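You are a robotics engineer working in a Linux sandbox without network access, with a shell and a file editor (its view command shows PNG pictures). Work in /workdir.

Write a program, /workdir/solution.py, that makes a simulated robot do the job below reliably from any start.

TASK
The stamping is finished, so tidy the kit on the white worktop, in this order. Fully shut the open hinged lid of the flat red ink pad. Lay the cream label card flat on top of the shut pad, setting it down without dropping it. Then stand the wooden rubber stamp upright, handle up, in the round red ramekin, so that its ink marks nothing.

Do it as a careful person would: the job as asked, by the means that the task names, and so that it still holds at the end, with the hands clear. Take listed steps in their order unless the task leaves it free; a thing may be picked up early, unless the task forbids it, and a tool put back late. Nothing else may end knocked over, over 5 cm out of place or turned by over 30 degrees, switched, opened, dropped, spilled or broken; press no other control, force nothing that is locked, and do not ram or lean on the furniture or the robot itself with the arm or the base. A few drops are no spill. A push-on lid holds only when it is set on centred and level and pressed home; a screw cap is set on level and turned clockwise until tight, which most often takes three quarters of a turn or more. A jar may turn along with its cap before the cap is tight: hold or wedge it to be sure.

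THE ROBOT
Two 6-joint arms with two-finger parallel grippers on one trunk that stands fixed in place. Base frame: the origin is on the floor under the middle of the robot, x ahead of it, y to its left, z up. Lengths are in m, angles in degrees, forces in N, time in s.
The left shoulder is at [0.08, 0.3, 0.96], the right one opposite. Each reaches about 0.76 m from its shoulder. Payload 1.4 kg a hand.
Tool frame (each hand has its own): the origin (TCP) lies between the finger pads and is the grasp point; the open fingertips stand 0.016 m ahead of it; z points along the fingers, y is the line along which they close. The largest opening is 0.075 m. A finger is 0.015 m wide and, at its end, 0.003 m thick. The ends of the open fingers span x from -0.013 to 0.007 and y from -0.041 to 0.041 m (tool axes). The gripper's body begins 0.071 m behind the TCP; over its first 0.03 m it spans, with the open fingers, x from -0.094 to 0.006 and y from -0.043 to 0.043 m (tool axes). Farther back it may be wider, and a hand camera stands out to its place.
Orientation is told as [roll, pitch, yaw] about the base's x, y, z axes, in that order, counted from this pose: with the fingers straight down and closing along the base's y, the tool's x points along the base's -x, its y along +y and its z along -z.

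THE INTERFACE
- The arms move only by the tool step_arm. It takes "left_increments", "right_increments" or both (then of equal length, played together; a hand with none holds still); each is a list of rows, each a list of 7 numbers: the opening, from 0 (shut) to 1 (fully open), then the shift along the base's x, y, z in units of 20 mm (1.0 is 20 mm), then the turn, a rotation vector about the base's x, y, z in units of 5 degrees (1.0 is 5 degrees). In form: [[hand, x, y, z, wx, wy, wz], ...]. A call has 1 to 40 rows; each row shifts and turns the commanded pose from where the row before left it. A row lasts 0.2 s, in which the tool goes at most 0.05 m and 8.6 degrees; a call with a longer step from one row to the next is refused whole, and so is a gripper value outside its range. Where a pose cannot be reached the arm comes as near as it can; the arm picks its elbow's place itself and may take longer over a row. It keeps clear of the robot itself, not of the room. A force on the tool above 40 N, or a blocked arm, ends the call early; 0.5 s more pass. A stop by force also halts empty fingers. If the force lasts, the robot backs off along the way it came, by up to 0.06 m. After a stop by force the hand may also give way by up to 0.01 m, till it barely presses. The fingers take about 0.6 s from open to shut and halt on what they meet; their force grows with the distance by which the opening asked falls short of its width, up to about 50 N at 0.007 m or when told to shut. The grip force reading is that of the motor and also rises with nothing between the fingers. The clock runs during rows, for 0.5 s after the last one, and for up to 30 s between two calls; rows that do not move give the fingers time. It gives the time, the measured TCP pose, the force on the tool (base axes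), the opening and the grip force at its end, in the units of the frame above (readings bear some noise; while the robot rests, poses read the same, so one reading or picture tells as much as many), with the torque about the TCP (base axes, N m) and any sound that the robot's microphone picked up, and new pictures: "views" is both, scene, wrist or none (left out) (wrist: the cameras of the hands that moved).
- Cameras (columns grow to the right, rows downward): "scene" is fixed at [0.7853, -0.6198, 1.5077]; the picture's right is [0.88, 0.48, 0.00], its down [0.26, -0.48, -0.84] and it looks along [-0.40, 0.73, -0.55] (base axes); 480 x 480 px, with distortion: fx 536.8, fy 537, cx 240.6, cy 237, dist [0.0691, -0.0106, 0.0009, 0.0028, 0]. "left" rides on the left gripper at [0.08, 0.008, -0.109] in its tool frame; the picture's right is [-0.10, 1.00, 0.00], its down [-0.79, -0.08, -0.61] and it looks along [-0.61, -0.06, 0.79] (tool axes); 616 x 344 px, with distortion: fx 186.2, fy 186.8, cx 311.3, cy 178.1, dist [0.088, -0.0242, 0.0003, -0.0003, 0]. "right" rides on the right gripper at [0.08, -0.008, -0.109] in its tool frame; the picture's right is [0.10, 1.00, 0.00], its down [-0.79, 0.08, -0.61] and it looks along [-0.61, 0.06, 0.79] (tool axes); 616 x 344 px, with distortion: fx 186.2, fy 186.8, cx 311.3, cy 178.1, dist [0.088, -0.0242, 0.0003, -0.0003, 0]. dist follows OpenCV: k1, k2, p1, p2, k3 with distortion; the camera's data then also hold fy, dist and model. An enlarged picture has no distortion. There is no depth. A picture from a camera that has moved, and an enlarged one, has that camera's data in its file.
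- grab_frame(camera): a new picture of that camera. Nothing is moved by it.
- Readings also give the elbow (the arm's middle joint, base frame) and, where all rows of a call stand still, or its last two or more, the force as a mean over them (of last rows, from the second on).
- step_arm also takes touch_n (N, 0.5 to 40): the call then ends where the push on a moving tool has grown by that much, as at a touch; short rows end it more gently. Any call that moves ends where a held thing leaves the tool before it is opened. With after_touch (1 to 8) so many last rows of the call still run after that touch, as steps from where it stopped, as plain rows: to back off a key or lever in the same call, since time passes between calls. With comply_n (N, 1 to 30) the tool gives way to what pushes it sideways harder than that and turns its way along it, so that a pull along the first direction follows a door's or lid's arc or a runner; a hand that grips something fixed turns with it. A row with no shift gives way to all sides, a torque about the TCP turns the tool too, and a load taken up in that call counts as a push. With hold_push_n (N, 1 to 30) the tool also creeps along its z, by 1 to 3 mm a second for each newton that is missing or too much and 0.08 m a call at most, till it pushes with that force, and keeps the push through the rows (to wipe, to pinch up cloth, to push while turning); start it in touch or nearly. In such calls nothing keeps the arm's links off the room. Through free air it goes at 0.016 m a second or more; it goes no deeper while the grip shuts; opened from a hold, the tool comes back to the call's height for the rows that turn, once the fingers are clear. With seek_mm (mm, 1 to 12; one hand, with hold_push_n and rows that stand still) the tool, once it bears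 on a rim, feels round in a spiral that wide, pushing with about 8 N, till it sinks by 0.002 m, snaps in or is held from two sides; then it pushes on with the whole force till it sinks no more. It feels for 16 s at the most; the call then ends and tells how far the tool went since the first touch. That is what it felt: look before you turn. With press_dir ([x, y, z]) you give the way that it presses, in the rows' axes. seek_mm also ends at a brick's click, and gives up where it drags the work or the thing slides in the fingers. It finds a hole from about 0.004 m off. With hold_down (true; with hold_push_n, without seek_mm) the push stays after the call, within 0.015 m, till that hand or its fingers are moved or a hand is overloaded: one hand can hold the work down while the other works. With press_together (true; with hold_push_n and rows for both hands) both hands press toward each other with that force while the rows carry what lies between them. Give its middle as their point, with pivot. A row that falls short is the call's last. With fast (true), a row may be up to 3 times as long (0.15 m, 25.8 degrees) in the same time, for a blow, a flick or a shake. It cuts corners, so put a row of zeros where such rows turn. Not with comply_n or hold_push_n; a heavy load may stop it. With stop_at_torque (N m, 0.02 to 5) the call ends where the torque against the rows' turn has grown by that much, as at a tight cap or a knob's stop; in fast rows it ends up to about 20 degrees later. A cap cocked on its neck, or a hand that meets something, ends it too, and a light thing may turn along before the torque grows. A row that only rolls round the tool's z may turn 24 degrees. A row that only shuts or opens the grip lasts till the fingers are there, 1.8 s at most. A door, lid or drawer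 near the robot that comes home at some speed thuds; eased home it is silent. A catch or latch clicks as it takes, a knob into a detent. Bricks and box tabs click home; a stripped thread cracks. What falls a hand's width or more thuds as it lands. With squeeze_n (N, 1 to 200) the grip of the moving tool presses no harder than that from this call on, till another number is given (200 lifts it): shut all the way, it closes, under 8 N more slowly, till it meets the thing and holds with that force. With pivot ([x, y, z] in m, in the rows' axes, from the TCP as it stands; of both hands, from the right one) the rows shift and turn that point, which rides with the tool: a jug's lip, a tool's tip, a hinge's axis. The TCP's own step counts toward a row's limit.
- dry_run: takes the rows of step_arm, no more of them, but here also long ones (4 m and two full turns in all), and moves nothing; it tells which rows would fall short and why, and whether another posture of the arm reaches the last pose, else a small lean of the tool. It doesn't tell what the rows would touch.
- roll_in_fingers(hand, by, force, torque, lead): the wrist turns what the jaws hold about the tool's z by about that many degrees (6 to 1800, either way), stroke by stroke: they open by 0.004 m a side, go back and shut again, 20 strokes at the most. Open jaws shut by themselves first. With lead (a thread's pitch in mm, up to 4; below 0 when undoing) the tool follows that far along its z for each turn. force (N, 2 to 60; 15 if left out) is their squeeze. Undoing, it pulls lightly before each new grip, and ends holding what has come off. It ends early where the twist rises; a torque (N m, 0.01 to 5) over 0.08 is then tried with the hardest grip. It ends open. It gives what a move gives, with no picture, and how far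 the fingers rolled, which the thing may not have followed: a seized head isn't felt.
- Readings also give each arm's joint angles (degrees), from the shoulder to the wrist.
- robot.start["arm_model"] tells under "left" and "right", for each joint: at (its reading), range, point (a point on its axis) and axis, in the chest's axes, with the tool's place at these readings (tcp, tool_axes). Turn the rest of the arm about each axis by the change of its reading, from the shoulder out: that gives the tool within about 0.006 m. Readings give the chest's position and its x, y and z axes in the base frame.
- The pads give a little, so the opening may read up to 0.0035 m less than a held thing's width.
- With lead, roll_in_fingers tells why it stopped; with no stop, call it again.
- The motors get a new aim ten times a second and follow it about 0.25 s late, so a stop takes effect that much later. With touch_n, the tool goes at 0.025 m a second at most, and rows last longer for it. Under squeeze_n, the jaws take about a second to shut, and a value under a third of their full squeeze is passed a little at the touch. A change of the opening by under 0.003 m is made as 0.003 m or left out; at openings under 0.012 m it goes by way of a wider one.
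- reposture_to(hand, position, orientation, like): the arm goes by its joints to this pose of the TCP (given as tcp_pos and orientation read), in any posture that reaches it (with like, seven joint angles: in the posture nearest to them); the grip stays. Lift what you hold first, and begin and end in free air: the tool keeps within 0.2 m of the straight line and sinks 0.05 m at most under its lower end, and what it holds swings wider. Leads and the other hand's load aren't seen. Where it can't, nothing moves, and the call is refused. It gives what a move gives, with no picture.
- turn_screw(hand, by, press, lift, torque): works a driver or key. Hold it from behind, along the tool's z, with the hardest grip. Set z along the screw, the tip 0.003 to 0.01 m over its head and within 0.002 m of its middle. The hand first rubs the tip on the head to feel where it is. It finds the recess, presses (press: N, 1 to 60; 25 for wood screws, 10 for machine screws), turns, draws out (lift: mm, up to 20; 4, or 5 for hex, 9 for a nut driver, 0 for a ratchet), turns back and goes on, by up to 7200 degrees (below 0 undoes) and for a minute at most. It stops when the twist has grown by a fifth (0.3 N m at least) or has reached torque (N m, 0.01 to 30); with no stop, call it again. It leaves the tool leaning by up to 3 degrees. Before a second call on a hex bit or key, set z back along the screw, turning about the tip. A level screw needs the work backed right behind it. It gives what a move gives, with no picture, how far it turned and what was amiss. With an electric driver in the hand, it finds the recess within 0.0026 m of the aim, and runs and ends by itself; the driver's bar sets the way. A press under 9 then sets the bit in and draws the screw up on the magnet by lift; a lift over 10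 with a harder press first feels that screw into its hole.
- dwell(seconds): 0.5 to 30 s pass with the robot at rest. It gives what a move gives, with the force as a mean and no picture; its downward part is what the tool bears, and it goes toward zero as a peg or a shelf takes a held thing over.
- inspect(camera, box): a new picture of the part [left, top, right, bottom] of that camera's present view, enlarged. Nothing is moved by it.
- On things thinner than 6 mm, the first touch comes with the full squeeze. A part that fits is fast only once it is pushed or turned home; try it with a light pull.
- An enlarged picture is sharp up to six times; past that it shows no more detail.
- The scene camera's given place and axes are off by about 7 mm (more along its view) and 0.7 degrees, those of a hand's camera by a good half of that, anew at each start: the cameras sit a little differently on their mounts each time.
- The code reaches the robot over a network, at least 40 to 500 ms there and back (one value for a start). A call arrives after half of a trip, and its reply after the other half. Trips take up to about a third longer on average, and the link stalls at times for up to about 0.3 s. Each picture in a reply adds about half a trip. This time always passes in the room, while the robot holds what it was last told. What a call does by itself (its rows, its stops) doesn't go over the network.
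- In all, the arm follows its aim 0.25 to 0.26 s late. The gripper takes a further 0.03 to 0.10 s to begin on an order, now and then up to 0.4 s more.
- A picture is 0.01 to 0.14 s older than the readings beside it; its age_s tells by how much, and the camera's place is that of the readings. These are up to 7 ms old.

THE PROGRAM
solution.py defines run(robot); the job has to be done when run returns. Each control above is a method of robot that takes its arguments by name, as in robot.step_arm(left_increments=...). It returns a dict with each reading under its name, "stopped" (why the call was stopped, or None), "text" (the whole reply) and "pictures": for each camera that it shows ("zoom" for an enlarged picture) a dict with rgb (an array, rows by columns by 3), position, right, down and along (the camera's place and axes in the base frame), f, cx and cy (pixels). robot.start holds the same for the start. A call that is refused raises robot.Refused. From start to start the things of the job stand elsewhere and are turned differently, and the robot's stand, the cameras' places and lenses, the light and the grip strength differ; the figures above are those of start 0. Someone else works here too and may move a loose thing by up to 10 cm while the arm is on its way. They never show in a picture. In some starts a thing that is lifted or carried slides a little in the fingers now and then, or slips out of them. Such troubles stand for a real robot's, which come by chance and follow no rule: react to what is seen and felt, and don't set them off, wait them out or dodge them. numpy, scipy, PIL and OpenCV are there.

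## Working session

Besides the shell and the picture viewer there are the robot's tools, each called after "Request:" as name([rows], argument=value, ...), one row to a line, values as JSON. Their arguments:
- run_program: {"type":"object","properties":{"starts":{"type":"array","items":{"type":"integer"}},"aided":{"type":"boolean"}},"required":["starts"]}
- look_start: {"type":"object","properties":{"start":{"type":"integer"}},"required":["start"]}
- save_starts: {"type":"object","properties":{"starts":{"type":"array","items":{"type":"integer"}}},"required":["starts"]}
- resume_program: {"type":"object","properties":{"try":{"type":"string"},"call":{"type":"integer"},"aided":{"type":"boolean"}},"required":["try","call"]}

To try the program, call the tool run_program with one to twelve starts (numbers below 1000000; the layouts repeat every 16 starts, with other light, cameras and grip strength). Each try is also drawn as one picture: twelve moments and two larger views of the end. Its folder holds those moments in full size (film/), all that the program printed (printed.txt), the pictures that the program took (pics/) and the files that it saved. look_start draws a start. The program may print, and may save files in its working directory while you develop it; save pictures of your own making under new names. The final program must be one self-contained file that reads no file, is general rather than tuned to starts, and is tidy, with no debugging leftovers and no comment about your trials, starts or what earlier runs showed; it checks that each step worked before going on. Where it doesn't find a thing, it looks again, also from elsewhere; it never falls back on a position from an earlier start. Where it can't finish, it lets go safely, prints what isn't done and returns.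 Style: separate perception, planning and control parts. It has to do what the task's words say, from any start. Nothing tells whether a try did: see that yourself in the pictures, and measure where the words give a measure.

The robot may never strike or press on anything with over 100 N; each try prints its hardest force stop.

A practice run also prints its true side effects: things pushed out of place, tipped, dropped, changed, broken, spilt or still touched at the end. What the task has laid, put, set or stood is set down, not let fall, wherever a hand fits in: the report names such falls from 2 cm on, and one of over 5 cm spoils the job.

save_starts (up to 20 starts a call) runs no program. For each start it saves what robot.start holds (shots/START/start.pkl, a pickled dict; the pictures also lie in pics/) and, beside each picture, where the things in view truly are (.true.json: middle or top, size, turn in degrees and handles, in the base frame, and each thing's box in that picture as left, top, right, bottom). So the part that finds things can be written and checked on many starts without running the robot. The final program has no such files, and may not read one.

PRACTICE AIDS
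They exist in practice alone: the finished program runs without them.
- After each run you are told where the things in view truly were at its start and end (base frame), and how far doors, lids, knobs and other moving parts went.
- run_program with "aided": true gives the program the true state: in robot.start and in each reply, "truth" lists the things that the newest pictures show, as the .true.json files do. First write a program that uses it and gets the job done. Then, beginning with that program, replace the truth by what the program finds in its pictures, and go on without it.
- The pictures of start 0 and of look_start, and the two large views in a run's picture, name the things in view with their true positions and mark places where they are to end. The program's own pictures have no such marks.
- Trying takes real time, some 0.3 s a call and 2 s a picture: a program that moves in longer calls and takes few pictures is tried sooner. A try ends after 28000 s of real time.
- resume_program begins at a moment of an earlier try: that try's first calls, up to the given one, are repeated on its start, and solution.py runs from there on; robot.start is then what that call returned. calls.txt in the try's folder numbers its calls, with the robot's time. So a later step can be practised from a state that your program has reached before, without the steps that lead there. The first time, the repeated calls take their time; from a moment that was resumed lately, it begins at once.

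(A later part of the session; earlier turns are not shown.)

```bash
cd /workdir; cat src/26_eyes.py src/30_planning.py
```

```text
# ======================================================================================
# Perception: looking
# ======================================================================================

SEARCH_RADIUS = 0.18


class Eyes:
    """Takes pictures, finds the things in them and keeps the belief up to date."""

    def __init__(self, robot):
        self.robot, self.belief = robot, Belief(robot.start)
        self.cameras = {name: robot.start["pictures"][name] for name in ("scene", *SIDES)}
        self.fingers_seen, self.moved, self.sightings = set(), set(), Counter()

    def sure_of(self, name):
        """Whether two pictures have agreed on a thing, so that it is not taken for a look-alike."""
        return self.sightings[name] >= 2

    def look(self, camera, sought=()):
        """Study a whole picture; returns the names of the things seen."""
        self.cameras[camera] = self.robot.grab_frame(camera=camera)["pictures"][camera]
        return self.study(View(camera, self.cameras[camera]), sought)

    def zoom(self, camera, place, sought=(), half_width=0.14):
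        """Study an enlarged picture of the surroundings of a place, if the camera has it in view."""
        view = self._enlarged(camera, place, half_width)
        return self.study(view, sought) if view else set()

    def measure_fingers(self, side):
        """Find a hand's open fingertips in its picture: they tell how its camera is mounted."""
        if side in self.fingers_seen:
            return
        view = self._enlarged(side, apply(self.belief.hand(side), (-0.006, 0, 0.006)), 0.034)
        self.belief.expect_fingers(side)
        fit = self._fit(view, "fingers", "fingers")
        if fit and fit.coverage > 0.85 and not self.belief.misfits(view, {"fingers": fit}):
            self.belief.learn(view, {"fingers": fit})
            self.fingers_seen.add(side)

    def _enlarged(self, camera, place, half_width):
        belief, lens = self.belief, self.cameras[camera]
        given = camera_pose(lens) if camera == "scene" else belief.readings[camera] @ belief.mounts[camera]
        x, y, depth = apply(inverse(belief.camera(camera, given)), place)
        size = np.array(lens["rgb"].shape[1::-1])
        pixel = np.array([x, y]) / max(depth, 1e-3) * lens["f"] + (lens["cx"], lens["cy"])
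        if depth < 0.05 or (pixel < 0).any() or (pixel > size).any():
            return None
        window = size * min(1, 2 * half_width * lens["f"] / depth / size.min())
        corner = np.clip(pixel - window / 2, 0, size - window)
        reply = self.robot.inspect(camera=camera, box=[int(v) for v in (*corner, *(corner + window))])
        return View(camera, reply["pictures"]["zoom"])

    def study(self, view, sought=()):
        """Follow the known things in a view and search it for those that are sought or missing."""
        belief, fits, guesses = self.belief, {}, {}
        camera = belief.camera(view.camera, view.given)
        over_worktop = camera[0, 3] > (belief.place("edge")[0] if "edge" in belief.things else 0.40)
        for name in (*THINGS, "edge") if over_worktop else THINGS:
            fit = self._fit(view, name, name) if name in belief.things else None
            due = name in THINGS and name in belief.things and view.shows(view.pixels_of(camera, belief.place(name)))
            if (name in sought or due) and not (fit and fit.agreement > 0.85 and fit.coverage > 0.5):
                lenient = name == "edge" or name in sought and self.sure_of(name)
                found, guess = self._search(view, name, 0.5 if lenient else 0.72)
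                if found and not (fit and fit.coverage * fit.agreement > found.coverage * found.agreement - 0.1):
                    fit, guesses[name] = found, guess
            if fit and fit.agreement > 0.7 and fit.coverage > 0.3:
                fits[name] = fit
        seen = self._take_in(view, fits, guesses)
        self.sightings.update(seen)
        pink = cv2.erode(view.colours["pink"], np.ones((3, 3)))
        belief.pink_votes += sample(pink, view.pixels_of(camera, SEARCH_AREA)) > 0.7
        return seen

    def _take_in(self, view, fits, guesses):
        """Learn from the fits; a thing that is new or plainly elsewhere is placed afresh."""
        belief = self.belief
        known = {name: fit for name, fit in fits.items() if name in belief.things}
        odd = belief.misfits(view, known)
        belief.learn(view, {name: fit for name, fit in known.items() if name not in odd})
        fresh = {name: fit for name, fit in fits.items()
                 if name not in known or name in odd and (name in guesses or fit.coverage * fit.agreement > 0.55)}
        before = {name: belief.pose(name) for name in fresh if name in known}
        for name in fresh:
            if name in guesses:
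                belief.expect(name, *guesses[name])
                self.sightings[name] *= self.sure_of(name)
            else:
                belief.unsettle(name)
        belief.learn(view, fresh)
        self.moved |= {name for name, pose in before.items() if belief.has_left(name, pose, 0.005, 6)}
        return set(fits) - (set(odd) - set(fresh))

    def _fit(self, view, name, slot):
        """Fit a thing's shape, starting from where the belief has it under the slot's name."""
        others = [other for other in THINGS if name != "fingers" and other != name and other in self.belief.things]
        screens = [screen for other in others for screen in self._screens(view, other, name, self.belief.place(slot))]
        return fit_shape(view, SHAPES[name], *self.belief.forecast(view, slot), screens)

    def _screens(self, view, other, name, place):
        """The parts of the picture in which another thing spoils the outline of the thing at a place."""
        belief, shape = self.belief, SHAPES[other]
        camera, offset = belief.camera(view.camera, view.given), belief.place(other) - place
        pose = inverse(camera) @ belief.pose(other)
        parts = shape.silhouettes(view, pose, belief.angle(other))
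        if shape.hole is not None and np.linalg.norm(offset[:2]) < 0.025 and place[2] < RAMEKIN_HEIGHT:
            return [Wall(part, Silhouette(view, pose, shape.hole)) for part in parts]
        nearer = np.linalg.norm(pose[:3, 3]) < np.linalg.norm(place - camera[:3, 3])
        in_front = offset[2] > 0 if abs(offset[2]) > 0.004 else nearer
        return parts if in_front or shape.colour == SHAPES[name].colour else []

    def _search(self, view, name, coverage):
        """The best convincing fit anywhere that the thing can be, and the guess that led to it."""
        best = (None, None)
        for guess in self._guesses(view, name):
            self.belief.expect("guess", *guess)
            fit = self._fit(view, name, "guess")
            if (fit and fit.agreement > 0.78 and fit.coverage > (best[0].coverage if best[0] else coverage)
                    and not self.belief.misfits(view, {"guess": fit})):
                best = (fit, guess)
        return best

    def _guesses(self, view, name):
        """Poses, each with a lid angle and a holder, from which to try a fit."""
        belief, known = self.belief, self.belief.things.get(name)
        camera = belief.camera(view.camera, view.given)
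        if name == "edge":
            return likely_edge(view, camera)
        if known and known.holder:
            hand = belief.hand(known.holder)
            return [(shifted(hand @ frame(rotation(LEFT * turn)) @ belief.grip(name), -UP * sunk), 0, known.holder)
                    for turn in (0, -14, 14) for sunk in (0, 0.008)]
        angles = (0,) if name != "pad" or known and not known.angle else (92, 2, 60, 125) if known else (92,)
        guesses = likely_places(view, camera, SHAPES[name], [(np.eye(4), angle) for angle in angles], self._area(name))
        for number, (pose, angle) in enumerate(guesses):
            if known and angle < 45:
                turn = yaw_of(belief.pose(name)) - yaw_of(pose)
                guesses[number] = pose @ standing((0, 0, 0), turn - wrapped(turn, min(SHAPES[name].period, 180))), angle
        return guesses

    def _area(self, name):
        """The places where a thing may stand, each at the height of what is there to stand on."""
        belief, area = self.belief, SEARCH_AREA.copy()
        if "edge" in belief.things:
            area = area[apply(inverse(belief.pose("edge")), area)[:, 0] > -0.008]
        if self.sure_of(name):
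            area = area[np.linalg.norm(area[:, :2] - belief.place(name)[:2], axis=1) < SEARCH_RADIUS]
        if name == "card" and "pad" in belief.things and belief.angle("pad") < 45:
            area[(abs(apply(inverse(belief.pose("pad")), area)[:, :2]) < PAD_HALF).all(1), 2] = PAD_HEIGHT
        if name == "stamp" and "ramekin" in belief.things:
            area[np.linalg.norm(area - belief.place("ramekin"), axis=1) < 0.03, 2] = RAMEKIN_FLOOR
        return area


# ======================================================================================
# Planning: room and reach
# ======================================================================================

class Failed(Exception):
    """A step of the job cannot be done."""


class Interrupted(Exception):
    """A move was stopped before its end."""


@dataclass
class Solid:
    """An obstacle: a box, with its upright edges rounded outward by a radius."""
    pose: np.ndarray
    low: tuple
    high: tuple
    radius: float = 0.0

    def distance(self, points):
        local = apply(inverse(self.pose), points)
        beyond = np.maximum(np.subtract(self.low, local), local - self.high)
        flat = (np.linalg.norm(np.maximum(beyond[:, :2], 0), axis=1)
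                + np.minimum(beyond[:, :2].max(1), 0) - self.radius)
        sides = np.c_[flat, beyond[:, 2]]
        return np.linalg.norm(np.maximum(sides, 0), axis=1) + np.minimum(sides.max(1), 0)


# Along a finger: z, its least x and its thickness.
FINGER_SECTIONS = [(0.0167, -0.006, 0.003), (0.010, -0.011, 0.004), (0.003, -0.016, 0.005), (-0.007, -0.024, 0.008),
                   (-0.021, -0.037, 0.015), (-0.033, -0.055, 0.024), (-0.042, -0.082, 0.029), (-0.056, -0.095, 0.028),
                   (-0.072, -0.095, 0.025)]
# The gripper's body, its motor and the camera on its bracket: x, y, z and radius.
HAND_BALLS = np.array(
    [(x, y, z, 0.008) for x in (-0.086, -0.058, -0.03, -0.002) for y in (-0.035, 0, 0.035) for z in (-0.079, -0.095)]
    + [(-0.044, 0, z, 0.036) for z in (-0.125, -0.15)]
    + [(x, 0, -0.123, 0.01) for x in (0.005, 0.03, 0.055)] + [(0.085, 0, -0.12, 0.019)])
# For each load: the opening that holds it and the clearance that it is carried with.
CARRYING = {"card": (0.001, 0.012), "stamp": (0.03, 0.02)}


@lru_cache
def hand_balls(opening, tips):
    fingers = [(x, sense * (opening / 2 + y), z, 0) for z, least, thickness in FINGER_SECTIONS if tips or z < 0
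               for x in np.linspace(least, 0.006, 3 - int(least / 0.03)) for y in (0, thickness) for sense in (-1, 1)]
    return np.vstack([fingers, HAND_BALLS])


FINGERTIPS = hand_balls(0, True)[hand_balls(0, True)[:, 2] > -0.01, :3]
BULK = {"card": np.array([(x, y, 0) for x in np.linspace(-1, 1, 5) for y in (-1, 0, 1)]) * [*CARD_HALF, 0],
        "stamp": np.vstack([box((*-STAMP_HALF, 0), (*STAMP_HALF, 0.017)), lathe((KNOB_RADIUS, 0.066), count=8)])}


def between(a, b, share):
    """The pose that lies this share of the straight way from a to b."""
    turn = rotation_vector(b[:3, :3] @ a[:3, :3].T)
    return frame(rotation(turn * share) @ a[:3, :3], a[:3, 3] + share * (b[:3, 3] - a[:3, 3]))


def tip_at(point, axes):
    """The tool's pose with the fingertips at a point."""
    return frame(axes, point - axes @ TIP)


def touching(point, axes):
    """The tool's pose with the lowest part of the shut fingertips at a point."""
    tips = FINGERTIPS @ axes.T
    lowest = tips[:, 2].min()
    return frame(axes, point - (*tips[tips[:, 2] < lowest + 0.001, :2].mean(0), lowest))


class Space:
    """What an arm can reach and how much room it has there."""

    def __init__(self, belief, side, ignored=()):
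        self.belief, self.side, self.arm = belief, side, belief.arms[side]
        self.solids = [solid for name in ("edge", "pad", "lid", "ramekin", "stamp", "other hand")
                       if name not in ignored for solid in self.solids_of(name)]

    def solids_of(self, name):
        belief = self.belief
        if name == "other hand":
            return [Solid(WATCH_POSES[SIDES[self.side == "left"]], (-0.05, 0, -0.22), (0.06, 0, 0.02), 0.05)]
        if name == "edge":
            edge = belief.pose("edge") if "edge" in belief.things else standing((0.32, 0, 0), 0)
            return [Solid(edge, (0, -2, -1), (2, 2, 0)), Solid(edge, (0.33, -2, 0), (2, 2, 0.035))]
        thing = "pad" if name == "lid" else name
        if thing not in belief.things or belief.holder(thing):
            return []
        pose = belief.pose(thing)
        if name == "pad":
            return [Solid(pose, (*-PAD_HALF, 0), (*PAD_HALF, 0.014))]
        if name == "lid":
            return [Solid(pose @ lid_frame(belief.angle("pad")),
                          (-PAD_HALF[0], -LID_LENGTH, 0), (PAD_HALF[0], 0, LID_THICKNESS))]
        if name == "ramekin":
            return [Solid(pose, (0, 0, 0), (0, 0, RAMEKIN_HEIGHT), RAMEKIN_RADIUS)]
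        return [Solid(pose, (*-STAMP_HALF, 0), (*STAMP_HALF, 0.02)),
                Solid(pose, (0, 0, 0), (0, 0, KNOB_HEIGHT + KNOB_RADIUS), KNOB_RADIUS)]

    def distance(self, points):
        return np.min([solid.distance(points) for solid in self.solids], axis=0)

    def joints(self, pose):
        return self.arm.joints(self.belief.reading_for(self.side, pose))

    def room(self, pose, joints, opening, tips=True):
        """Clearance as a share of what is wanted: little at the fingertips, more farther up."""
        balls = hand_balls(opening, tips)
        _, _, elbow, knuckle, wrist, _ = self.arm.chain(joints)[1] - UP * NOMINAL_WORKTOP
        points = np.vstack([apply(pose, balls[:, :3]), wrist, np.linspace(knuckle, elbow, 4)])
        radii = np.r_[balls[:, 3], np.full(5, 0.042)]
        wanted = np.r_[np.clip(0.2 * (TIP[2] - balls[:, 2]), 0.008, 0.025), np.full(5, 0.03)]
        return ((self.distance(points) - radii) / wanted).min()

    def ease(self, poses, opening, tips=True):
        """Up to 2 for poses with plenty of reach and room; far below 0 where either is lacking."""
        reach, room = 1.0, 1.0
        for pose in poses:
            joints = self.joints(pose)
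            reach = min(reach, (self.arm.margin(joints) - 3) / 20)
            if reach < 0:
                return -np.inf
            room = min(room, self.room(pose, joints, opening, tips))
            if room < 0.25:
                return -np.inf
        return reach + room

    def way(self, goal, opening):
        """Joint waypoints that take the empty hand to a pose, lifting it as far as the way needs."""
        start, end = self.arm.joints(self.belief.readings[self.side]), self.joints(goal)
< truncated lines 287-295 >
... 0, 0])
            waypoints = [start + raised, end + raised, end] if lift else [end]
            best = max(best, (room(waypoints), waypoints), key=lambda way: way[0])
            if best[0] >= wanted:
                break
        return best[1]

    def way_with(self, load, grip, start, goal):
        """The lowest poses above start and goal between which a held thing can be carried, or None."""
        bulk, (opening, clearance) = apply(grip, BULK[load]), CARRYING[load]
        for height in np.arange(0.031, 0.125, 0.0125):
            ends = [shifted(pose, UP * (height - apply(pose, bulk)[:, 2].min())) for pose in (start, goal)]
            way = [between(*ends, share) for share in np.linspace(0, 1, 11)]
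            if (self.distance(np.vstack([apply(pose, bulk) for pose in way])).min() > clearance
                    and self.ease(way, opening) > 0.6):
                return ends
        return None


# ======================================================================================
# Planning: the moves of the job
# ======================================================================================

HOVER = 0.05
PINCH_LEAN, PINCH_OPENING = 70, 0.071
LAY_LEANS = (55, 62, 70)
CARD_INSIDE = 0.008
CARD_LEEWAY = np.array([0.02, 0.022])

# Poses from which a hand looks over the worktop: side, place, azimuth, lean, roll.
WATCH_POSES = {"left": frame(tool_axes(-8, 45), (0.31, 0.31, 0.27)),
               "right": frame(tool_axes(30, 47), (0.30, -0.20, 0.27))}
LOOKOUTS = [(side, frame(tool_axes(*posture), place)) for side, place, posture in [
    ("left", (0.34, 0.27, 0.21), (-10, 33, 0)),
    ("left", (0.46, 0.14, 0.19), (-25, 45, -85)),
    ("left", (0.47, 0.26, 0.19), (-5, 45, 70)),
    ("right", (0.33, -0.04, 0.19), (45, 38, 0)),
    ("right", (0.43, 0.02, 0.18), (42, 52, 70)),
    ("left", (0.52, 0.20, 0.17), (-15, 50, 0)),
]]


@dataclass
class Posture:
    side: str
    axes: np.ndarray


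def postures(belief, place, leans, rolls=(0,), swings=(0, -25, 25, -50, 50)):
    """Ways to point either hand at a place, each with how far it departs from the plainest."""
    for side, lean, roll, swing in product(SIDES, leans, rolls, swings):
        azimuth = bearing(place - belief.arms[side].foot) + swing
        yield Posture(side, tool_axes(azimuth, lean, roll)), abs(swing) / 150 + abs(roll) / 300 + abs(lean - leans[0]) / 60


def best_of(rated, what):
    score, choice = max(rated, key=lambda pair: pair[0], default=(-np.inf, None))
    if score == -np.inf:
        raise Failed(f"no hand has the reach and the room to {what}")
    return choice


def spaces(belief, ignored=()):
    return {side: Space(belief, side, ignored) for side in SIDES}


# ---- the lid

def lid_sweep(belief, axes):
    """Poses that bring the fingertips down behind the open lid and then along its arc."""
    pad, angle = belief.pose("pad"), belief.angle("pad")

    def behind(turn, inward, gap):
        return tip_at(apply(pad @ lid_frame(turn), (0, inward - LID_LENGTH, LID_THICKNESS + gap)), axes)

    first = behind(angle, -0.006, 0.028)
    arc = [behind(turn, 0.014, 0.002) for turn in np.linspace(angle, min(30, angle - 10), 6)]
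    return [shifted(first, UP * 0.02 - axes[:, 2] * 0.03), first, *arc]


def plan_lid_sweep(belief):
    whole, lidless = spaces(belief), spaces(belief, ("lid",))

    def rate(posture):
        poses = lid_sweep(belief, posture.axes)
        return min(whole[posture.side].ease(poses[:2], 0), lidless[posture.side].ease(poses[3::2], 0))

    return best_of(((rate(posture) - cost, posture)
                    for posture, cost in postures(belief, belief.place("pad"), (45, 35, 55, 65), (0, -60, 60))),
                   "push the lid")


def lid_catch(belief):
    """Where to press the lid home: near its free edge, above the tray."""
    return apply(belief.pose("pad") @ lid_frame(belief.angle("pad")), (0, 0.018 - LID_LENGTH, LID_THICKNESS))


def plan_touch(belief, points, what):
    """A posture in which the shut fingertips can come down on the first point and slide through the others."""
    space = spaces(belief)

    def rate(posture):
        poses = [touching(point, posture.axes) for point in points]
        poses += [shifted(pose, UP * HOVER) for pose in (poses[0], poses[-1])]
        return space[posture.side].ease(poses, 0, tips=False)

    return best_of(((rate(posture) - cost, posture)
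                    for posture, cost in postures(belief, np.mean(points, axis=0), (40, 30, 50, 60), (0, -60, 60))),
                   what)


# ---- the card on the worktop

def card_inside_edge(belief):
    """How far the card's middle lies within the worktop's front edge, and how far it juts out."""
    card = inverse(belief.pose("edge")) @ belief.pose("card")
    return card[0, 3], -apply(card, BULK["card"])[:, 0].min()


def card_can_be_pinched(belief):
    inside, overhang = card_inside_edge(belief)
    return inside < CARD_INSIDE + 0.003 + max(0, (overhang + inside - 0.033) / 2)


def card_touch(belief):
    """Where to press on the card so that the worktop still bears the finger at its edge."""
    return belief.place("card") + AHEAD * 0.012 + UP * 0.001


def plan_card_route(belief):
    """Shifts, from where it lies, that slide the card to the front edge past the other things."""
    card, edge = belief.pose("card"), belief.pose("edge")
    outward = (CARD_INSIDE - card_inside_edge(belief)[0]) * edge[:3, 0]
    space, corners = Space(belief, "left", ("edge", "other hand")), apply(card, BULK["card"])
    cloth = SEARCH_AREA[belief.pink_votes >= 2][::3]

    def clearance(shift):
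        to_cloth = np.linalg.norm(corners[:, None] + shift - cloth, axis=2).min(initial=1) - 0.018
        return min(space.distance(corners + shift).min(), to_cloth, 0.02)

    def rate(route):
        gaps = [clearance(a + (b - a) * share) for a, b in zip([0 * outward, *route], route)
                for share in np.linspace(0, 1, 9)[1:]]
        length = np.linalg.norm(np.diff([0 * outward, *route], axis=0), axis=1).sum()
        return min(gaps) + np.mean(gaps) - 0.1 * length

    routes = [[outward]]
    for aside in np.outer([0.015, 0.03, 0.05, 0.075, 0.1, 0.13], [-1, 1]).ravel():
        routes += [[outward + aside * edge[:3, 1]], [aside * edge[:3, 1], outward + aside * edge[:3, 1]]]
    return max(routes if np.linalg.norm(outward) > 0.015 else routes[:1], key=rate)


def level(axes):
    """The level direction in which the fingers point."""
    return heading(bearing(axes[:, 2]))


def card_pinch(belief, axes):
    """The tool's pose to pinch the card's overhang, the card's pose in the shut fingers and its depth in them.

    The fingers slope, so the rising lower one lifts the card's near end while its far end stays down.
    """
    card, edge, forward = belief.pose("card"), belief.pose("edge"), level(axes)
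    inside, slope = card_inside_edge(belief)[0], np.radians(90 - PINCH_LEAN)
    near = (CARD_HALF / np.maximum(abs(forward @ card[:3, :2]), 1e-6)).min()
    far = (BULK["card"] @ card[:3, :3].T @ forward).max()
    skew = forward @ edge[:3, 0]
    depth = min(0.02, near - 0.012, near - (inside + 0.0045 + 0.006 * np.sqrt(1 - skew**2)) / skew)
    tip_height = (far + near - depth) * np.sin(slope)
    tip = card[:3, 3] + forward * (depth - near + tip_height * np.tan(slope)) + UP * tip_height
    lifted = rotation(np.cross(UP, forward) * (90 - PINCH_LEAN)) @ card[:3, :3]
    pose = tip_at(tip, axes)
    return pose, inverse(pose) @ frame(lifted, tip + axes[:, 2] * (near - depth)), depth


def card_drawn_in(belief, pinch):
    """The pinching tool's pose, moved over the worktop as far as the things there allow."""
    space = Space(belief, "left", ("edge", "other hand"))
    free = space.distance(apply(belief.pose("card"), BULK["card"])).min()
    return shifted(pinch, level(pinch[:3, :3]) * np.clip(free - 0.01, 0, 0.03))


def plan_card_pinch(belief):
    """A posture to pinch the card in, such that the same hand can carry it to the pad and lay it well."""
    space, rated = spaces(belief), []
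    for side, roll, azimuth in product(SIDES, (-90, 90), (0, -15, 15, -30, 30, -40, 40)):
        axes = tool_axes(azimuth, PINCH_LEAN, roll)
        pinch, grip, depth = card_pinch(belief, axes)
        taking = space[side].ease([pinch, shifted(pinch, -level(axes) * 0.03)], PINCH_OPENING, tips=False)
        if depth > 0.009 and taking > 0:
            putting = best_put(space[side], "card", grip, pinch)[0]
            merit = min(taking, 1.4) + putting + min(depth / 0.018, 1) - abs(azimuth) / 100
            rated.append((merit, Posture(side, axes)))
    return best_of(rated, "carry the card to the pad")


# ---- the card on the pad

def card_lay(axes, grip, place):
    """Poses that lay the held card with its middle on a place, and the opening at the second.

    At the first the card's far end touches down. At the second the lower fingertip, and the card's
    near end with it, has sunk to just above the surface.
    """
    held = frame(axes) @ grip
    corners = apply(held, BULK["card"])
    foot, flatten = corners[corners[:, 2].argmin()], righting(held)
    origin = place - foot - flatten @ (held[:3, 3] - foot)
    sunk = origin + foot + flatten @ (axes @ TIP - foot) + UP * 0.007 - level(axes) * 0.003
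    downward = -axes[:, 1] * np.sign(axes[2, 1])
    opening = min(0.06, 2 * (sunk - origin - axes @ TIP) @ downward)
    return frame(axes, origin), tip_at(sunk - downward * opening / 2, axes), opening


def lid_top(belief):
    return belief.place("pad") + UP * PAD_HEIGHT


def card_release(belief, sunk, opening):
    """Poses that draw the lower finger from under the card, past the pad's rim, down and away."""
    back, pad = -level(sunk[:3, :3]), Solid(belief.pose("pad"), (*-PAD_HALF, -1), (*PAD_HALF, 1))
    tips = apply(sunk, hand_balls(opening, True)[:, :3])
    tips = tips[tips[:, 2] < PAD_HEIGHT + 0.015]
    way = next(way for way in np.arange(0.016, 0.2, 0.002) if pad.distance(tips + back * way).min() > 0.003)
    dipped = shifted(sunk, back * (way + 0.004) - UP * 0.014)
    return [shifted(sunk, back * way), dipped, shifted(dipped, back * 0.015),
            shifted(dipped, back * 0.02 + UP * HOVER)]


def card_puts(space, grip, start):
    """Axes to lay the held card with, rated by reach, room, steepness and how it lines up with the pad."""
    belief = space.belief
    roll = max((-90, 90), key=lambda roll: tool_axes(0, PINCH_LEAN, roll)[2, 1] * start[2, 1])
    for lean, askew in product(LAY_LEANS, (0, -6, 6, -12, 12, -20, 20, -30, 30, -45, 45, -65, 65, 90)):
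        held = frame(tool_axes(0, lean, roll)) @ grip
        aligned = yaw_of(belief.pose("pad")) - yaw_of(frame(righting(held)) @ held)
        lay, sunk, opening = card_lay(tool_axes(wrapped(aligned + askew, 180), lean, roll), grip, lid_top(belief))
        ease = space.ease([lay], 0, tips=False)
        if ease > 0:
            ease = min(ease, space.ease([sunk, *card_release(belief, sunk, opening)[1:]], opening, tips=False))
            yield min(ease, 1.7) - abs(askew) / 40 - (lean - LAY_LEANS[0]) / 30, lay


def card_off_centre(belief):
    """Where the card's middle lies along and across the lid, or None if it does not lie on it."""
    offset = apply(inverse(belief.pose("pad")), belief.place("card"))
    on_lid = offset[2] > 0.8 * PAD_HEIGHT and (abs(offset[:2]) < PAD_HALF).all()
    return offset[:2] if on_lid and not belief.holder("card") else None


def card_nudge(belief, axes):
    """Poses between which the shut fingertips push the card's jutting edge back over the lid."""
    pad, offset = belief.pose("pad"), card_off_centre(belief)
    axis = np.argmax(abs(offset) - CARD_LEEWAY)
    outward = pad[:3, axis] * np.sign(offset[axis])
    extent = (BULK["card"] @ belief.pose("card")[:3, :3].T @ outward).max()
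    near = (CARD_HALF / np.maximum(abs(outward @ belief.pose("card")[:3, :2]), 1e-6)).min()
    pose = touching(belief.place("card") - UP * 0.008, axes)
    tips = apply(pose, FINGERTIPS)
    front = ((tips[tips[:, 2] < PAD_HEIGHT + 0.002] - pad[:3, 3]) @ outward).min()
    ends = abs(offset[axis]) + extent + 0.008, max(PAD_HALF[axis] + 0.001, near)
    return [shifted(pose, outward * (end - front)) for end in ends]


def plan_card_nudge(belief):
    space = spaces(belief)

    def rate(posture):
        start, end = card_nudge(belief, posture.axes)
        return space[posture.side].ease([shifted(start, UP * HOVER), start, end], 0, tips=False)

    return best_of(((rate(posture) - cost, posture)
                    for posture, cost in postures(belief, belief.place("card"), (40, 30, 50, 60), (0, -60, 60))),
                   "push the card to the middle of the pad")


# ---- the stamp

def stamp_grasp(belief, axes):
    """The tool's pose with the knob between the pads, a little high so that it has room to sag."""
    knob = apply(belief.pose("stamp"), UP * KNOB_HEIGHT)
    return frame(axes, knob - UP * 0.004 * (knob[2] > 0.04))


def stamp_set(axes, grip, place):
    """The tool's pose, turned as little as need be from the axes, with the held stamp standing on a place."""
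    axes = righting(frame(axes) @ grip) @ axes
    return frame(axes, place - axes @ grip[:3, 3])


def ramekin_floor(belief):
    return belief.place("ramekin") + UP * RAMEKIN_FLOOR


def stamp_puts(space, grip, start):
    """Poses to stand the held stamp in the ramekin with, rated by reach and room."""
    floor = ramekin_floor(space.belief)
    axes = stamp_set(start[:3, :3], grip, floor)[:3, :3]
    for swing in (0, -25, 25, -50, 50):
        turn = bearing(floor - space.arm.foot) + swing - bearing(axes[:, 2])
        down = stamp_set(rotation(UP * turn) @ axes, grip, floor)
        yield space.ease([down, stamp_released(down)], 0.05, tips=False) - abs(swing) / 150, down


def stamp_released(pose):
    return shifted(pose, UP * 0.015 - pose[:3, 2] * 0.06)


def plan_stamp_grasp(belief):
    space, rated = spaces(belief, ("stamp",)), []
    for posture, cost in postures(belief, belief.place("stamp"), (45, 35, 55, 62)):
        grasp = stamp_grasp(belief, posture.axes)
        taking = space[posture.side].ease([grasp, shifted(grasp, -grasp[:3, 2] * 0.06)], FULL_OPENING)
        if taking > 0:
            putting = best_put(space[posture.side], "stamp", inverse(grasp) @ belief.pose("stamp"), grasp)[0]
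            rated.append((min(taking, putting) - cost, posture))
    return best_of(rated, "move the stamp into the ramekin")


# ---- carrying

def best_put(space, load, grip, start):
    """The rating of the best pose to put a held thing down with, that pose and the way to it."""
    puts = (card_puts if load == "card" else stamp_puts)(space, grip, start)
    for rating, goal in sorted(puts, key=lambda put: -put[0])[:6]:
        way = space.way_with(load, grip, start, goal) if rating > -np.inf else None
        if way:
            return rating, goal, way
    return -np.inf, None, None
```

```bash
cd /workdir; cat src/40_control.py
```

```text
# ======================================================================================
# Control
# ======================================================================================

JOINT_STIFFNESS = np.array([80, 80, 80, 10, 10, 10])  # N m per radian
USUAL_LAG = np.array([0.2, 0.55, 0.5, 0.4, 0.3, 0.3])  # degrees that a moving joint trails its command
LARGEST_LAG = 2.2


class Arm:
    """Moves one soft arm: it leads each joint by the lag that it has shown and by the load that it is to bear."""

    def __init__(self, robot, belief, side):
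        self.robot, self.belief, self.side, self.model = robot, belief, side, belief.arms[side]
        self.opening, self.width, self.clicked = FULL_OPENING, FULL_OPENING, False
        self.lag = np.array([-USUAL_LAG, USUAL_LAG])
        self.start_afresh()

    @property
    def pose(self):
        return self.belief.hand(self.side)

    @property
    def tip(self):
        return apply(self.pose, TIP)

    @property
    def aimed(self):
        return self.belief.hand(self.side, self.model.pose(self.target))

    def start_afresh(self):
        """Take the present reading for the robot's command, which is unknown after a stop."""
        self.command, self.target, self.lead = self.belief.readings[self.side], self._read_joints(), np.zeros(6)

    def _read_joints(self):
        return self.model.joints(self.belief.readings[self.side])

    def _joints_for(self, pose):
        return self.model.joints(self.belief.reading_for(self.side, pose))

    def _aim(self, joints, push=0.0):
        """The joint command that brings the arm to these angles with the tips pushing down so hard."""
        self.lead = np.clip(self.lead + 2 * (joints - self.target), *self.lag)
        self.target = joints
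        tool, points, ways = self.model.chain(joints)
        torques = (np.cross(apply(tool, TIP) - points, -UP * push) * ways).sum(1)
        aim = joints + self.lead + np.degrees(torques / JOINT_STIFFNESS)
        return np.clip(aim, self.model.low - (0, 0, 6, 0, 0, 0) + 1, self.model.high - 1)

    def _play(self, aims, openings=None, **options):
        """Send joint commands as rows, split where a step would be too long."""
        rows = []
        for aim, opening in zip(aims, [self.opening] * len(aims) if openings is None else openings):
            goal = self.model.pose(aim)
            shift = goal[:3, 3] - self.command[:3, 3]
            turn = rotation_vector(goal[:3, :3] @ self.command[:3, :3].T)
            count = int(max(np.linalg.norm(shift) / 0.04, np.linalg.norm(turn) / 8)) + 1
            rows += [np.r_[opening / FULL_OPENING, shift / count / 0.02, turn / count / 5].tolist()] * count
            self.command, self.opening = goal, opening
        for first in range(0, len(rows), 40):
            reply = self.robot.step_arm(**{self.side + "_increments": rows[first:first + 40]}, **options)
            for side in SIDES:
                self.belief.moved_to(side, read_pose(reply, side))
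            self.width = reply[self.side + "_grip_width"]
            self.clicked |= "click" in str(reply.get("heard"))
            if reply["stopped"] or any("out of reach" in key for key in reply):
                self.start_afresh()
                raise Interrupted(reply["stopped"] or "the arm fell short")

    def _play_free(self, targets):
        """Move through free air and learn how far each joint trails in the direction that it last went."""
        before, aims = self._read_joints(), [self._aim(joints) for joints in targets]
        self._play(aims + aims[-1:])
        now = self._read_joints()
        trail = np.clip(aims[-1] - now, -LARGEST_LAG, LARGEST_LAG)
        went = np.array([before - now, now - before]) > 0.15
        self.lag += 0.6 * (trail - self.lag) * (went & np.isclose(self.lead, self.lag))
        self.lag = np.array([np.min([*self.lag, trail], axis=0), np.max([*self.lag, trail], axis=0)])

    def _line(self, start, goal, step):
        distance, turn = gap_between(start, goal)
        count = int(max(distance / step, turn / min(7, 400 * step))) + 1
        return [self._joints_for(between(start, goal, k / count)) for k in range(1, count + 1)]

    def _lines(self, poses, step):
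        return [joints for ends in zip([self.aimed, *poses], poses) for joints in self._line(*ends, step)]

    def travel(self, goal, opening):
        """Take the empty hand to a pose through free air."""
        self.opening, targets = opening, [self.target]
        for waypoint in Space(self.belief, self.side).way(goal, opening):
            distance, turn = gap_between(self.model.pose(targets[-1]), self.model.pose(waypoint))
            count = int(max(distance / 0.03, turn / 7, abs(waypoint - targets[-1]).max() / 6)) + 1
            targets += list(np.linspace(targets[-1], waypoint, count + 1)[1:])
        self._play_free(targets[1:])

    def glide(self, *poses, step=0.015):
        """Move through poses on straight lines in free air, so far a row."""
        self._play_free(self._lines(poses, step))

    def brush(self, *poses, step=0.006):
        """Move through poses on straight lines where the hand may touch something."""
        aims = [self._aim(joints) for joints in self._lines(poses, step)]
        self._play(aims + aims[-1:])

    def settle(self, pose, step=0.015, tolerance=0.0015):
        """Move to a pose and lead the joints on till the readings agree with it."""
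        self.glide(pose, step=step)
        for _ in range(5):
            distance, turn = gap_between(self.pose, pose)
            if distance < tolerance and turn < 0.8:
                break
            error = self.target - self._read_joints()
            self.lead = np.select([error < -0.06, error > 0.06], list(self.lag), self.lead)
            self._play_free([self.target])

    def grip(self, opening, rows=1, toward=None, **options):
        """Open or shut the fingers over so many rows, moving toward a pose meanwhile if one is given."""
        start, shares = self.aimed, np.r_[np.linspace(0, 1, rows + 1)[1:], 1, 1]
        aims = [self._aim(self.target if toward is None else self._joints_for(between(start, toward, share)))
                for share in shares]
        self._play(aims, np.interp(shares, (0, 1), (min(self.opening, self.width), opening)), **options)

    def wait(self, seconds):
        self._play([self._aim(self.target)] * int(seconds * 5))

    def press(self, pose, force):
        """Bring the fingertips to a pose close by and push down there."""
        joints = self._joints_for(pose)
        self._play([self._aim(joints, force * share) for share in (0.4, 0.8, 1, 1)])

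    def slide(self, shift, force, tolerance=0.0015):
        """Draw the pressing fingertips along a level shift; returns how far they went."""
        start, wanted = self.tip, shift
        for _ in range(6):
            aims = [self._aim(joints, force) for joints in self._lines([shifted(self.aimed, wanted)], 0.008)]
            self._play(aims + aims[-1:])
            wanted = (start + shift - self.tip) * (1, 1, 0)
            if np.linalg.norm(wanted) < tolerance:
                break
            wanted *= min(0.8, 0.02 / np.linalg.norm(wanted))
        return (self.tip - start) * (1, 1, 0)

    def lift_off(self, height):
        """Take the load off without moving the fingertips, then raise them."""
        self.target, self.lead = self._read_joints(), np.zeros(6)
        self.glide(shifted(self.pose, UP * height), step=0.01)
```

```bash
cd /workdir; cat src/50_job.py
```

```text
# ======================================================================================
# The job
# ======================================================================================

ATTEMPTS = 4
PRESS_FORCES = (3, 6, 9, 12, 16, 20, 25, 30)
DRAG_FORCE = 3.5
STAMP_SQUEEZE = 30
LEAST_WIDTH = {"card": 0.0002, "stamp": 0.012}


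class Job:
    def __init__(self, robot):
        self.eyes = Eyes(robot)
        self.belief = self.eyes.belief
        self.arms = {side: Arm(robot, self.belief, side) for side in SIDES}
        self.arm = self.arms["left"]
        self.taken_from, self.blind_checks = None, Counter()

    @property
    def idle_side(self):
        return SIDES[self.arm.side == "left"]

    @property
    def load(self):
        return next((name for name in BULK if self.belief.holder(name)), None)

    def use(self, side):
        """Hand the work to one arm; the other withdraws to where it watches."""
        if side != self.arm.side:
            self.withdraw()
            self.arm = self.arms[side]
        return self.arm

    def withdraw(self):
        self.arm.travel(WATCH_POSES[self.arm.side], FULL_OPENING)

    def stand_back(self):
        """Put down what is held and withdraw."""
        with suppress(Interrupted):
            if self.load:
                self.let_go()
            self.withdraw()

    def persist(self, step, done, tries, complaint):
        """Repeat a step till it has had its effect; get clear after a stop and look anew at a dead end."""
        dead_ends = 0
        for _ in range(tries):
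            if done():
                return
            try:
                step()
            except Interrupted as reason:
                print(f"A move was stopped: {reason}")
                self.get_clear()
            except Failed as reason:
                dead_ends += 1
                if dead_ends > 2:
                    raise
                print(f"Looking anew: {reason}")
                self.stand_back()
                self.survey()
        if not done():
            raise Failed(complaint)

    def get_clear(self):
        with suppress(Interrupted):
            self.arm.lift_off(0.02)
        self.arm.start_afresh()
        if self.load:
            self.still_holds()

    # ---- looking

    def survey(self):
        """Raise the hands and look until everything has been found."""
        for arm in self.arms.values():
            if arm.tip[2] < 0.08:
                arm.glide(shifted(arm.pose, (-0.025, 0, 0.09 - arm.tip[2])), step=0.03)
        for side, arm in self.arms.items():
            arm.travel(WATCH_POSES[side], FULL_OPENING)
            self.eyes.measure_fingers(side)
        everything = (*THINGS, "edge")
        for camera in ("scene", *SIDES):
            self.eyes.look(camera, everything)
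        for count, (side, pose) in enumerate(LOOKOUTS, 1):
            self.use(side).travel(pose, FULL_OPENING)
            self.eyes.measure_fingers(side)
            self.eyes.look(side, everything)
            missing = [name for name in everything if not self.eyes.sure_of(name)]
            if count >= 2 and not missing:
                return
        if not all(name in self.belief.things for name in missing):
            raise Failed("could not find: " + ", ".join(missing))

    def overview(self):
        """Refresh where everything stands, with the cameras that are not at work."""
        self.eyes.look("scene")
        self.eyes.zoom(self.idle_side, np.mean([self.belief.place(name) for name in THINGS], axis=0), half_width=0.2)

    def glance(self, *names, witnesses=1):
        """Look at things with the working hand, then with the other cameras till enough have seen each."""
        place, seen = np.mean([self.belief.place(name) for name in names], axis=0), Counter()
        for camera in (self.arm.side, "scene", self.idle_side):
            seen.update(self.eyes.zoom(camera, place, names))
            if all(seen[name] >= witnesses for name in names):
                break
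        return all(seen[name] for name in names)

    def find(self, *names, witnesses=1):
        """Look at things until they are seen at rest, if need be from elsewhere."""
        lookouts = iter(LOOKOUTS)
        for _ in range(len(LOOKOUTS) + ATTEMPTS):
            self.eyes.moved.clear()
            if self.glance(*names, witnesses=witnesses):
                if not self.eyes.moved & set(names):
                    return
                self.arm.wait(1)
                witnesses = 1
                continue
            side, pose = next(lookouts, (None, None))
            if side is None:
                break
            if self.load:
                self.arm.glide(shifted(self.arm.pose, UP * 0.02 - level(self.arm.pose[:3, :3]) * 0.01))
            else:
                self.use(side).travel(pose, FULL_OPENING)
            self.eyes.look(self.arm.side, names)
        raise Failed("lost sight of the " + " and the ".join(names))

    def still_there(self, name, leeway=0.006):
        """A last look before touching a thing; one that no camera sees from here is doubted only once."""
        before = self.belief.pose(name)
        if not self.glance(name):
            self.blind_checks[name] += 1
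            return self.blind_checks[name] % 2 == 0
        return not self.belief.has_left(name, before, leeway, 8)

    def approach(self, names, plan, hover, opening):
        """Plan, take the hand to the plan's hover pose and look; gives no posture if things were elsewhere."""
        self.overview()
        posture = plan()
        goal = hover(posture.axes)
        self.use(posture.side).travel(goal, opening)
        before = [self.belief.pose(name) for name in names]
        self.find(*names)
        elsewhere = any(self.belief.has_left(name, pose, 0.015, 10) for name, pose in zip(names, before))
        strayed = self.arm.side != posture.side or gap_between(self.arm.pose, goal)[0] > 0.025
        return None if elsewhere or strayed else posture.axes

    # ---- carrying

    def take(self, name, grip=None):
        """Note that the fingers have shut on a thing, as it stood or in the given grip; tells whether they did."""
        self.taken_from = self.belief.place(name) * (1, 1, 0)
        if grip is None:
            self.belief.hand_over(name, self.arm.side)
        else:
            self.belief.expect(name, self.arm.pose @ grip, holder=self.arm.side)
        return self.still_holds()

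    def still_holds(self):
        """Tell by the fingers' width whether the load is there; if it is not, find where it lies."""
        name, arm = self.load, self.arm
        if arm.width > LEAST_WIDTH[name]:
            return True
        pose = self.belief.pose(name)
        print(f"The {name} is not in the fingers.")
        self.belief.expect(name, standing((*pose[:2, 3], 0), yaw_of(pose)))
        arm.grip(0.045, squeeze_n=200)
        arm.glide(shifted(arm.pose, -arm.pose[:3, 2] * 0.045), shifted(arm.pose, UP * 0.04 - arm.pose[:3, 2] * 0.06))
        self.find(name)
        return False

    def bring(self, target, start):
        """Carry the load to above its target and look; gives the pose to put it down with, unless things changed."""
        belief, name = self.belief, self.load
        _, goal, way = best_put(Space(belief, self.arm.side), name, belief.grip(name), start)
        if way is None:
            raise Failed(f"the hand has not the reach and the room to bring the {name} to the {target}")
        self.arm.glide(way[0], step=0.008)
        self.arm.glide(way[1])
        if not self.still_holds():
            return None
        before = belief.pose(target)
        self.find(target)
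        return None if belief.has_left(target, before, 0.015, 10) else goal

    def let_go(self):
        """Put the load back down where it was taken from."""
        belief, arm, name = self.belief, self.arm, self.load
        axes, grip = arm.pose[:3, :3], belief.grip(name)
        if name == "card":
            down, sunk, opening = card_lay(axes, grip, self.taken_from + AHEAD * 0.03)
        else:
            down = sunk = stamp_set(axes, grip, self.taken_from)
            opening = 0.055
        arm.glide(*Space(belief, arm.side).way_with(name, grip, arm.pose, down) or [arm.pose])
        arm.settle(down, step=0.006)
        belief.expect(name, belief.pose(name))
        arm.grip(opening, rows=8, toward=sunk, squeeze_n=200)
        away = shifted(sunk, -level(axes) * 0.04)
        arm.glide(away, shifted(away, UP * HOVER), step=0.008)

    # ---- step 1: the lid

    def pad_is_shut(self):
        return self.belief.things["pad"].angle == 0

    def shut_pad(self):
        self.persist(lambda: self.tip_lid() if self.belief.angle("pad") > 20 else self.press_lid(),
                     self.pad_is_shut, 3 * ATTEMPTS, "the lid does not stay shut")

    def tip_lid(self):
        """Push the lid from behind until it falls."""
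        belief = self.belief
        axes = self.approach(["pad"], lambda: plan_lid_sweep(belief), lambda axes: lid_sweep(belief, axes)[0], 0)
        if axes is None:
            return
        hover, first, *arc = lid_sweep(belief, axes)
        self.arm.glide(first)
        if self.still_there("pad"):
            self.arm.brush(*arc)
            hover = shifted(arc[-1], UP * 0.03)
            belief.expect("pad", belief.pose("pad"), 4)
        self.arm.glide(hover)
        self.find("pad")

    def press_lid(self):
        """Press the lid harder and harder until its catch clicks, and see that it is then down."""
        belief = self.belief
        axes = self.approach(["pad"], lambda: plan_touch(belief, [lid_catch(belief)], "press the lid"),
                             lambda axes: touching(lid_catch(belief) + UP * HOVER, axes), 0)
        if axes is None or belief.angle("pad") > 20:
            return
        arm, forces = self.arm, list(PRESS_FORCES)
        arm.settle(touching(lid_catch(belief) + UP * 0.005, axes), tolerance=0.0025)
        if self.still_there("pad"):
            pose = touching(lid_catch(belief) - UP * 0.001, axes)
            with suppress(Interrupted):
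                while forces and not arm.clicked and arm.pose[2, 3] > pose[2, 3] - 0.013:
                    arm.press(pose, forces.pop(0))
        arm.lift_off(HOVER)
        belief.expect("pad", belief.pose("pad"), 1)
        self.find("pad")
        if arm.clicked and belief.angle("pad") < 5 or not forces and belief.angle("pad") < 1.8:
            belief.expect("pad", belief.pose("pad"), 0)
        arm.clicked = False

    # ---- step 2: the card

    def card_is_laid(self, leeway=CARD_LEEWAY):
        offset = card_off_centre(self.belief)
        return offset is not None and (abs(offset) < leeway).all()

    def lay_card(self):
        nudges = []

        def step():
            if self.load:
                self.put_card(self.arm.pose)
            elif card_off_centre(self.belief) is not None:
                nudges.append(self.nudge_card())
            elif card_can_be_pinched(self.belief):
                self.pinch_card()
            else:
                self.drag_card()

        self.persist(step, lambda: self.card_is_laid(CARD_LEEWAY + 0.003 * len(nudges)),
                     6 * ATTEMPTS, "the card does not come to lie on the pad")

    def drag_card(self):
        """Slide the card under the shut fingertips toward the worktop's edge."""
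        belief = self.belief

        def plan():
            spots = [card_touch(belief) + shift for shift in (0, *plan_card_route(belief))]
            return plan_touch(belief, spots, "slide the card")

        axes = self.approach(["card"], plan, lambda axes: touching(card_touch(belief) + UP * HOVER, axes), 0)
        if axes is None:
            return
        self.arm.settle(touching(card_touch(belief) + UP * 0.005, axes), tolerance=0.0025)
        self.arm.press(touching(card_touch(belief), axes), DRAG_FORCE)
        gone = np.zeros(3)
        for shift in plan_card_route(belief) if self.still_there("card", 0.008) else []:
            gone += self.arm.slide(shift - gone, DRAG_FORCE)
        self.arm.lift_off(HOVER)
        belief.expect("card", shifted(belief.pose("card"), gone))
        self.find("card")

    def pinch_card(self):
        """Take the card by its overhang."""
        belief = self.belief
        axes = self.approach(
            ["card"], lambda: plan_card_pinch(belief),
            lambda axes: shifted(card_pinch(belief, axes)[0], UP * 0.07 - level(axes) * 0.03), PINCH_OPENING)
        if axes is None or not card_can_be_pinched(belief):
            return
        pinch, grip, _ = card_pinch(belief, axes)
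        drawn_in = card_drawn_in(belief, pinch)
        self.arm.glide(shifted(pinch, -level(axes) * 0.025))
        self.arm.settle(shifted(pinch, -level(axes) * 0.008), step=0.008, tolerance=0.0025)
        self.arm.settle(pinch, step=0.004)
        self.arm.grip(0, rows=8)
        if self.take("card", grip):
            self.put_card(drawn_in)

    def put_card(self, start):
        """Set the card's far end on the lid, lower its near end on the opening finger and draw that away."""
        belief, arm = self.belief, self.arm
        goal = self.bring("pad", start)
        if goal is None:
            return
        belief.unsettle("card")
        for camera in ("scene", self.idle_side):
            self.eyes.zoom(camera, belief.place("card"), ["card"], half_width=0.1)
        lay, sunk, opening = card_lay(goal[:3, :3], belief.grip("card"), lid_top(belief))
        arm.settle(shifted(lay, UP * 0.006), step=0.008, tolerance=0.002)
        if not (self.still_holds() and self.still_there("pad")):
            return
        arm.glide(lay, step=0.003)
        card = frame(righting(belief.pose("card"))) @ belief.pose("card")
        belief.expect("card", standing(lid_top(belief), yaw_of(card)))
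        arm.grip(opening, rows=10, toward=sunk)
        arm.brush(*card_release(belief, sunk, opening), step=0.005)
        self.find("card", "pad", witnesses=2)

    def nudge_card(self):
        """Push a card that juts out over the lid's rim back onto it."""
        belief = self.belief
        axes = self.approach(["card", "pad"], lambda: plan_card_nudge(belief),
                             lambda axes: shifted(card_nudge(belief, axes)[0], UP * HOVER), 0)
        if axes is None or card_off_centre(belief) is None or self.card_is_laid():
            return
        start, end = card_nudge(belief, axes)
        self.arm.settle(start, step=0.01)
        self.arm.brush(end, step=0.003)
        self.arm.glide(start, shifted(start, UP * HOVER), step=0.01)
        belief.expect("card", shifted(belief.pose("card"), 0.6 * (end - start)[:3, 3]))
        self.find("card", "pad", witnesses=2)

    # ---- step 3: the stamp

    def stamp_is_home(self):
        stamp = self.belief.pose("stamp")
        offset = stamp[:3, 3] - ramekin_floor(self.belief)
        return not self.load and np.linalg.norm(offset) < 0.016 and tilt_of(stamp) < 10

    def stand_stamp(self):
        self.persist(lambda: self.put_stamp() if self.load else self.grasp_stamp(),
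                     self.stamp_is_home, 4 * ATTEMPTS, "the stamp does not come to stand in the ramekin")

    def grasp_stamp(self):
        """Take the stamp by its knob."""
        belief = self.belief

        def short_of(axes, distance):
            return shifted(stamp_grasp(belief, axes), -axes[:, 2] * distance)

        axes = self.approach(["stamp"], lambda: plan_stamp_grasp(belief),
                             lambda axes: short_of(axes, 0.065), FULL_OPENING)
        if axes is None:
            return
        self.arm.settle(short_of(axes, 0.012), step=0.01, tolerance=0.003)
        if not self.still_there("stamp"):
            self.arm.glide(short_of(axes, 0.065))
            return
        self.arm.settle(short_of(axes, 0), step=0.006)
        self.arm.grip(0.04)
        self.arm.grip(0, rows=4, squeeze_n=STAMP_SQUEEZE)
        self.take("stamp")

    def put_stamp(self):
        """Centre the stamp by sight just above the ramekin's rim, lower it straight by stages and let go."""
        belief, arm = self.belief, self.arm
        goal = self.bring("ramekin", arm.pose)
        if goal is None:
            return

        def above(height):
            return frame(goal[:3, :3], ramekin_floor(belief) + UP * height - goal[:3, :3] @ belief.grip("stamp")[:3, 3])

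        def in_line(leeway, witnesses=1):
            if not self.still_holds():
                return False
            self.glance("stamp", "ramekin", witnesses=witnesses)
            offset = belief.place("stamp") - belief.place("ramekin")
            return np.linalg.norm(offset[:2]) < leeway and tilt_of(belief.pose("stamp")) < 7

        arm.settle(above(0.056), step=0.008, tolerance=0.003)
        if not in_line(0.012, witnesses=3):
            return
        for height, leeway in ((0.046, 0.004), (0.028, 0.007), (0.008, 0.009)):
            arm.settle(above(height), step=0.006, tolerance=0.002)
            if not in_line(leeway):
                return
        arm.brush(shifted(arm.aimed, -UP * 0.01), step=0.003)
        belief.expect("stamp", standing((*belief.place("stamp")[:2], RAMEKIN_FLOOR), yaw_of(belief.pose("stamp"))),
                      askew=True)
        arm.grip(0.055, rows=4, squeeze_n=200)
        arm.glide(stamp_released(arm.pose), step=0.01)
        self.find("stamp", "ramekin", witnesses=3)

    # ---- the end

    def review(self):
        """Withdraw and look at the result; redo what has not held."""
        for _ in range(ATTEMPTS):
            self.withdraw()
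            self.overview()
            self.find("pad", "card")
            self.find("stamp", "ramekin")
            if self.card_is_laid(CARD_LEEWAY + 0.006) and self.stamp_is_home():
                return self.withdraw()
            self.lay_card()
            self.stand_stamp()
        raise Failed("the things do not stay where they were put")


def run(robot):
    job = Job(robot)
    steps = [("find the things", job.survey), ("shut the ink pad", job.shut_pad),
             ("lay the card on the pad", job.lay_card), ("stand the stamp in the ramekin", job.stand_stamp),
             ("see that it all holds", job.review)]
    for done, (_, step) in enumerate(steps):
        try:
            step()
        except Exception as reason:
            print(f"Not done: {'; '.join(words for words, _ in steps[done:])} ({reason}).")
            return job.stand_back()
    print("Done: the pad is shut, the card lies on it and the stamp stands in the ramekin.")
```

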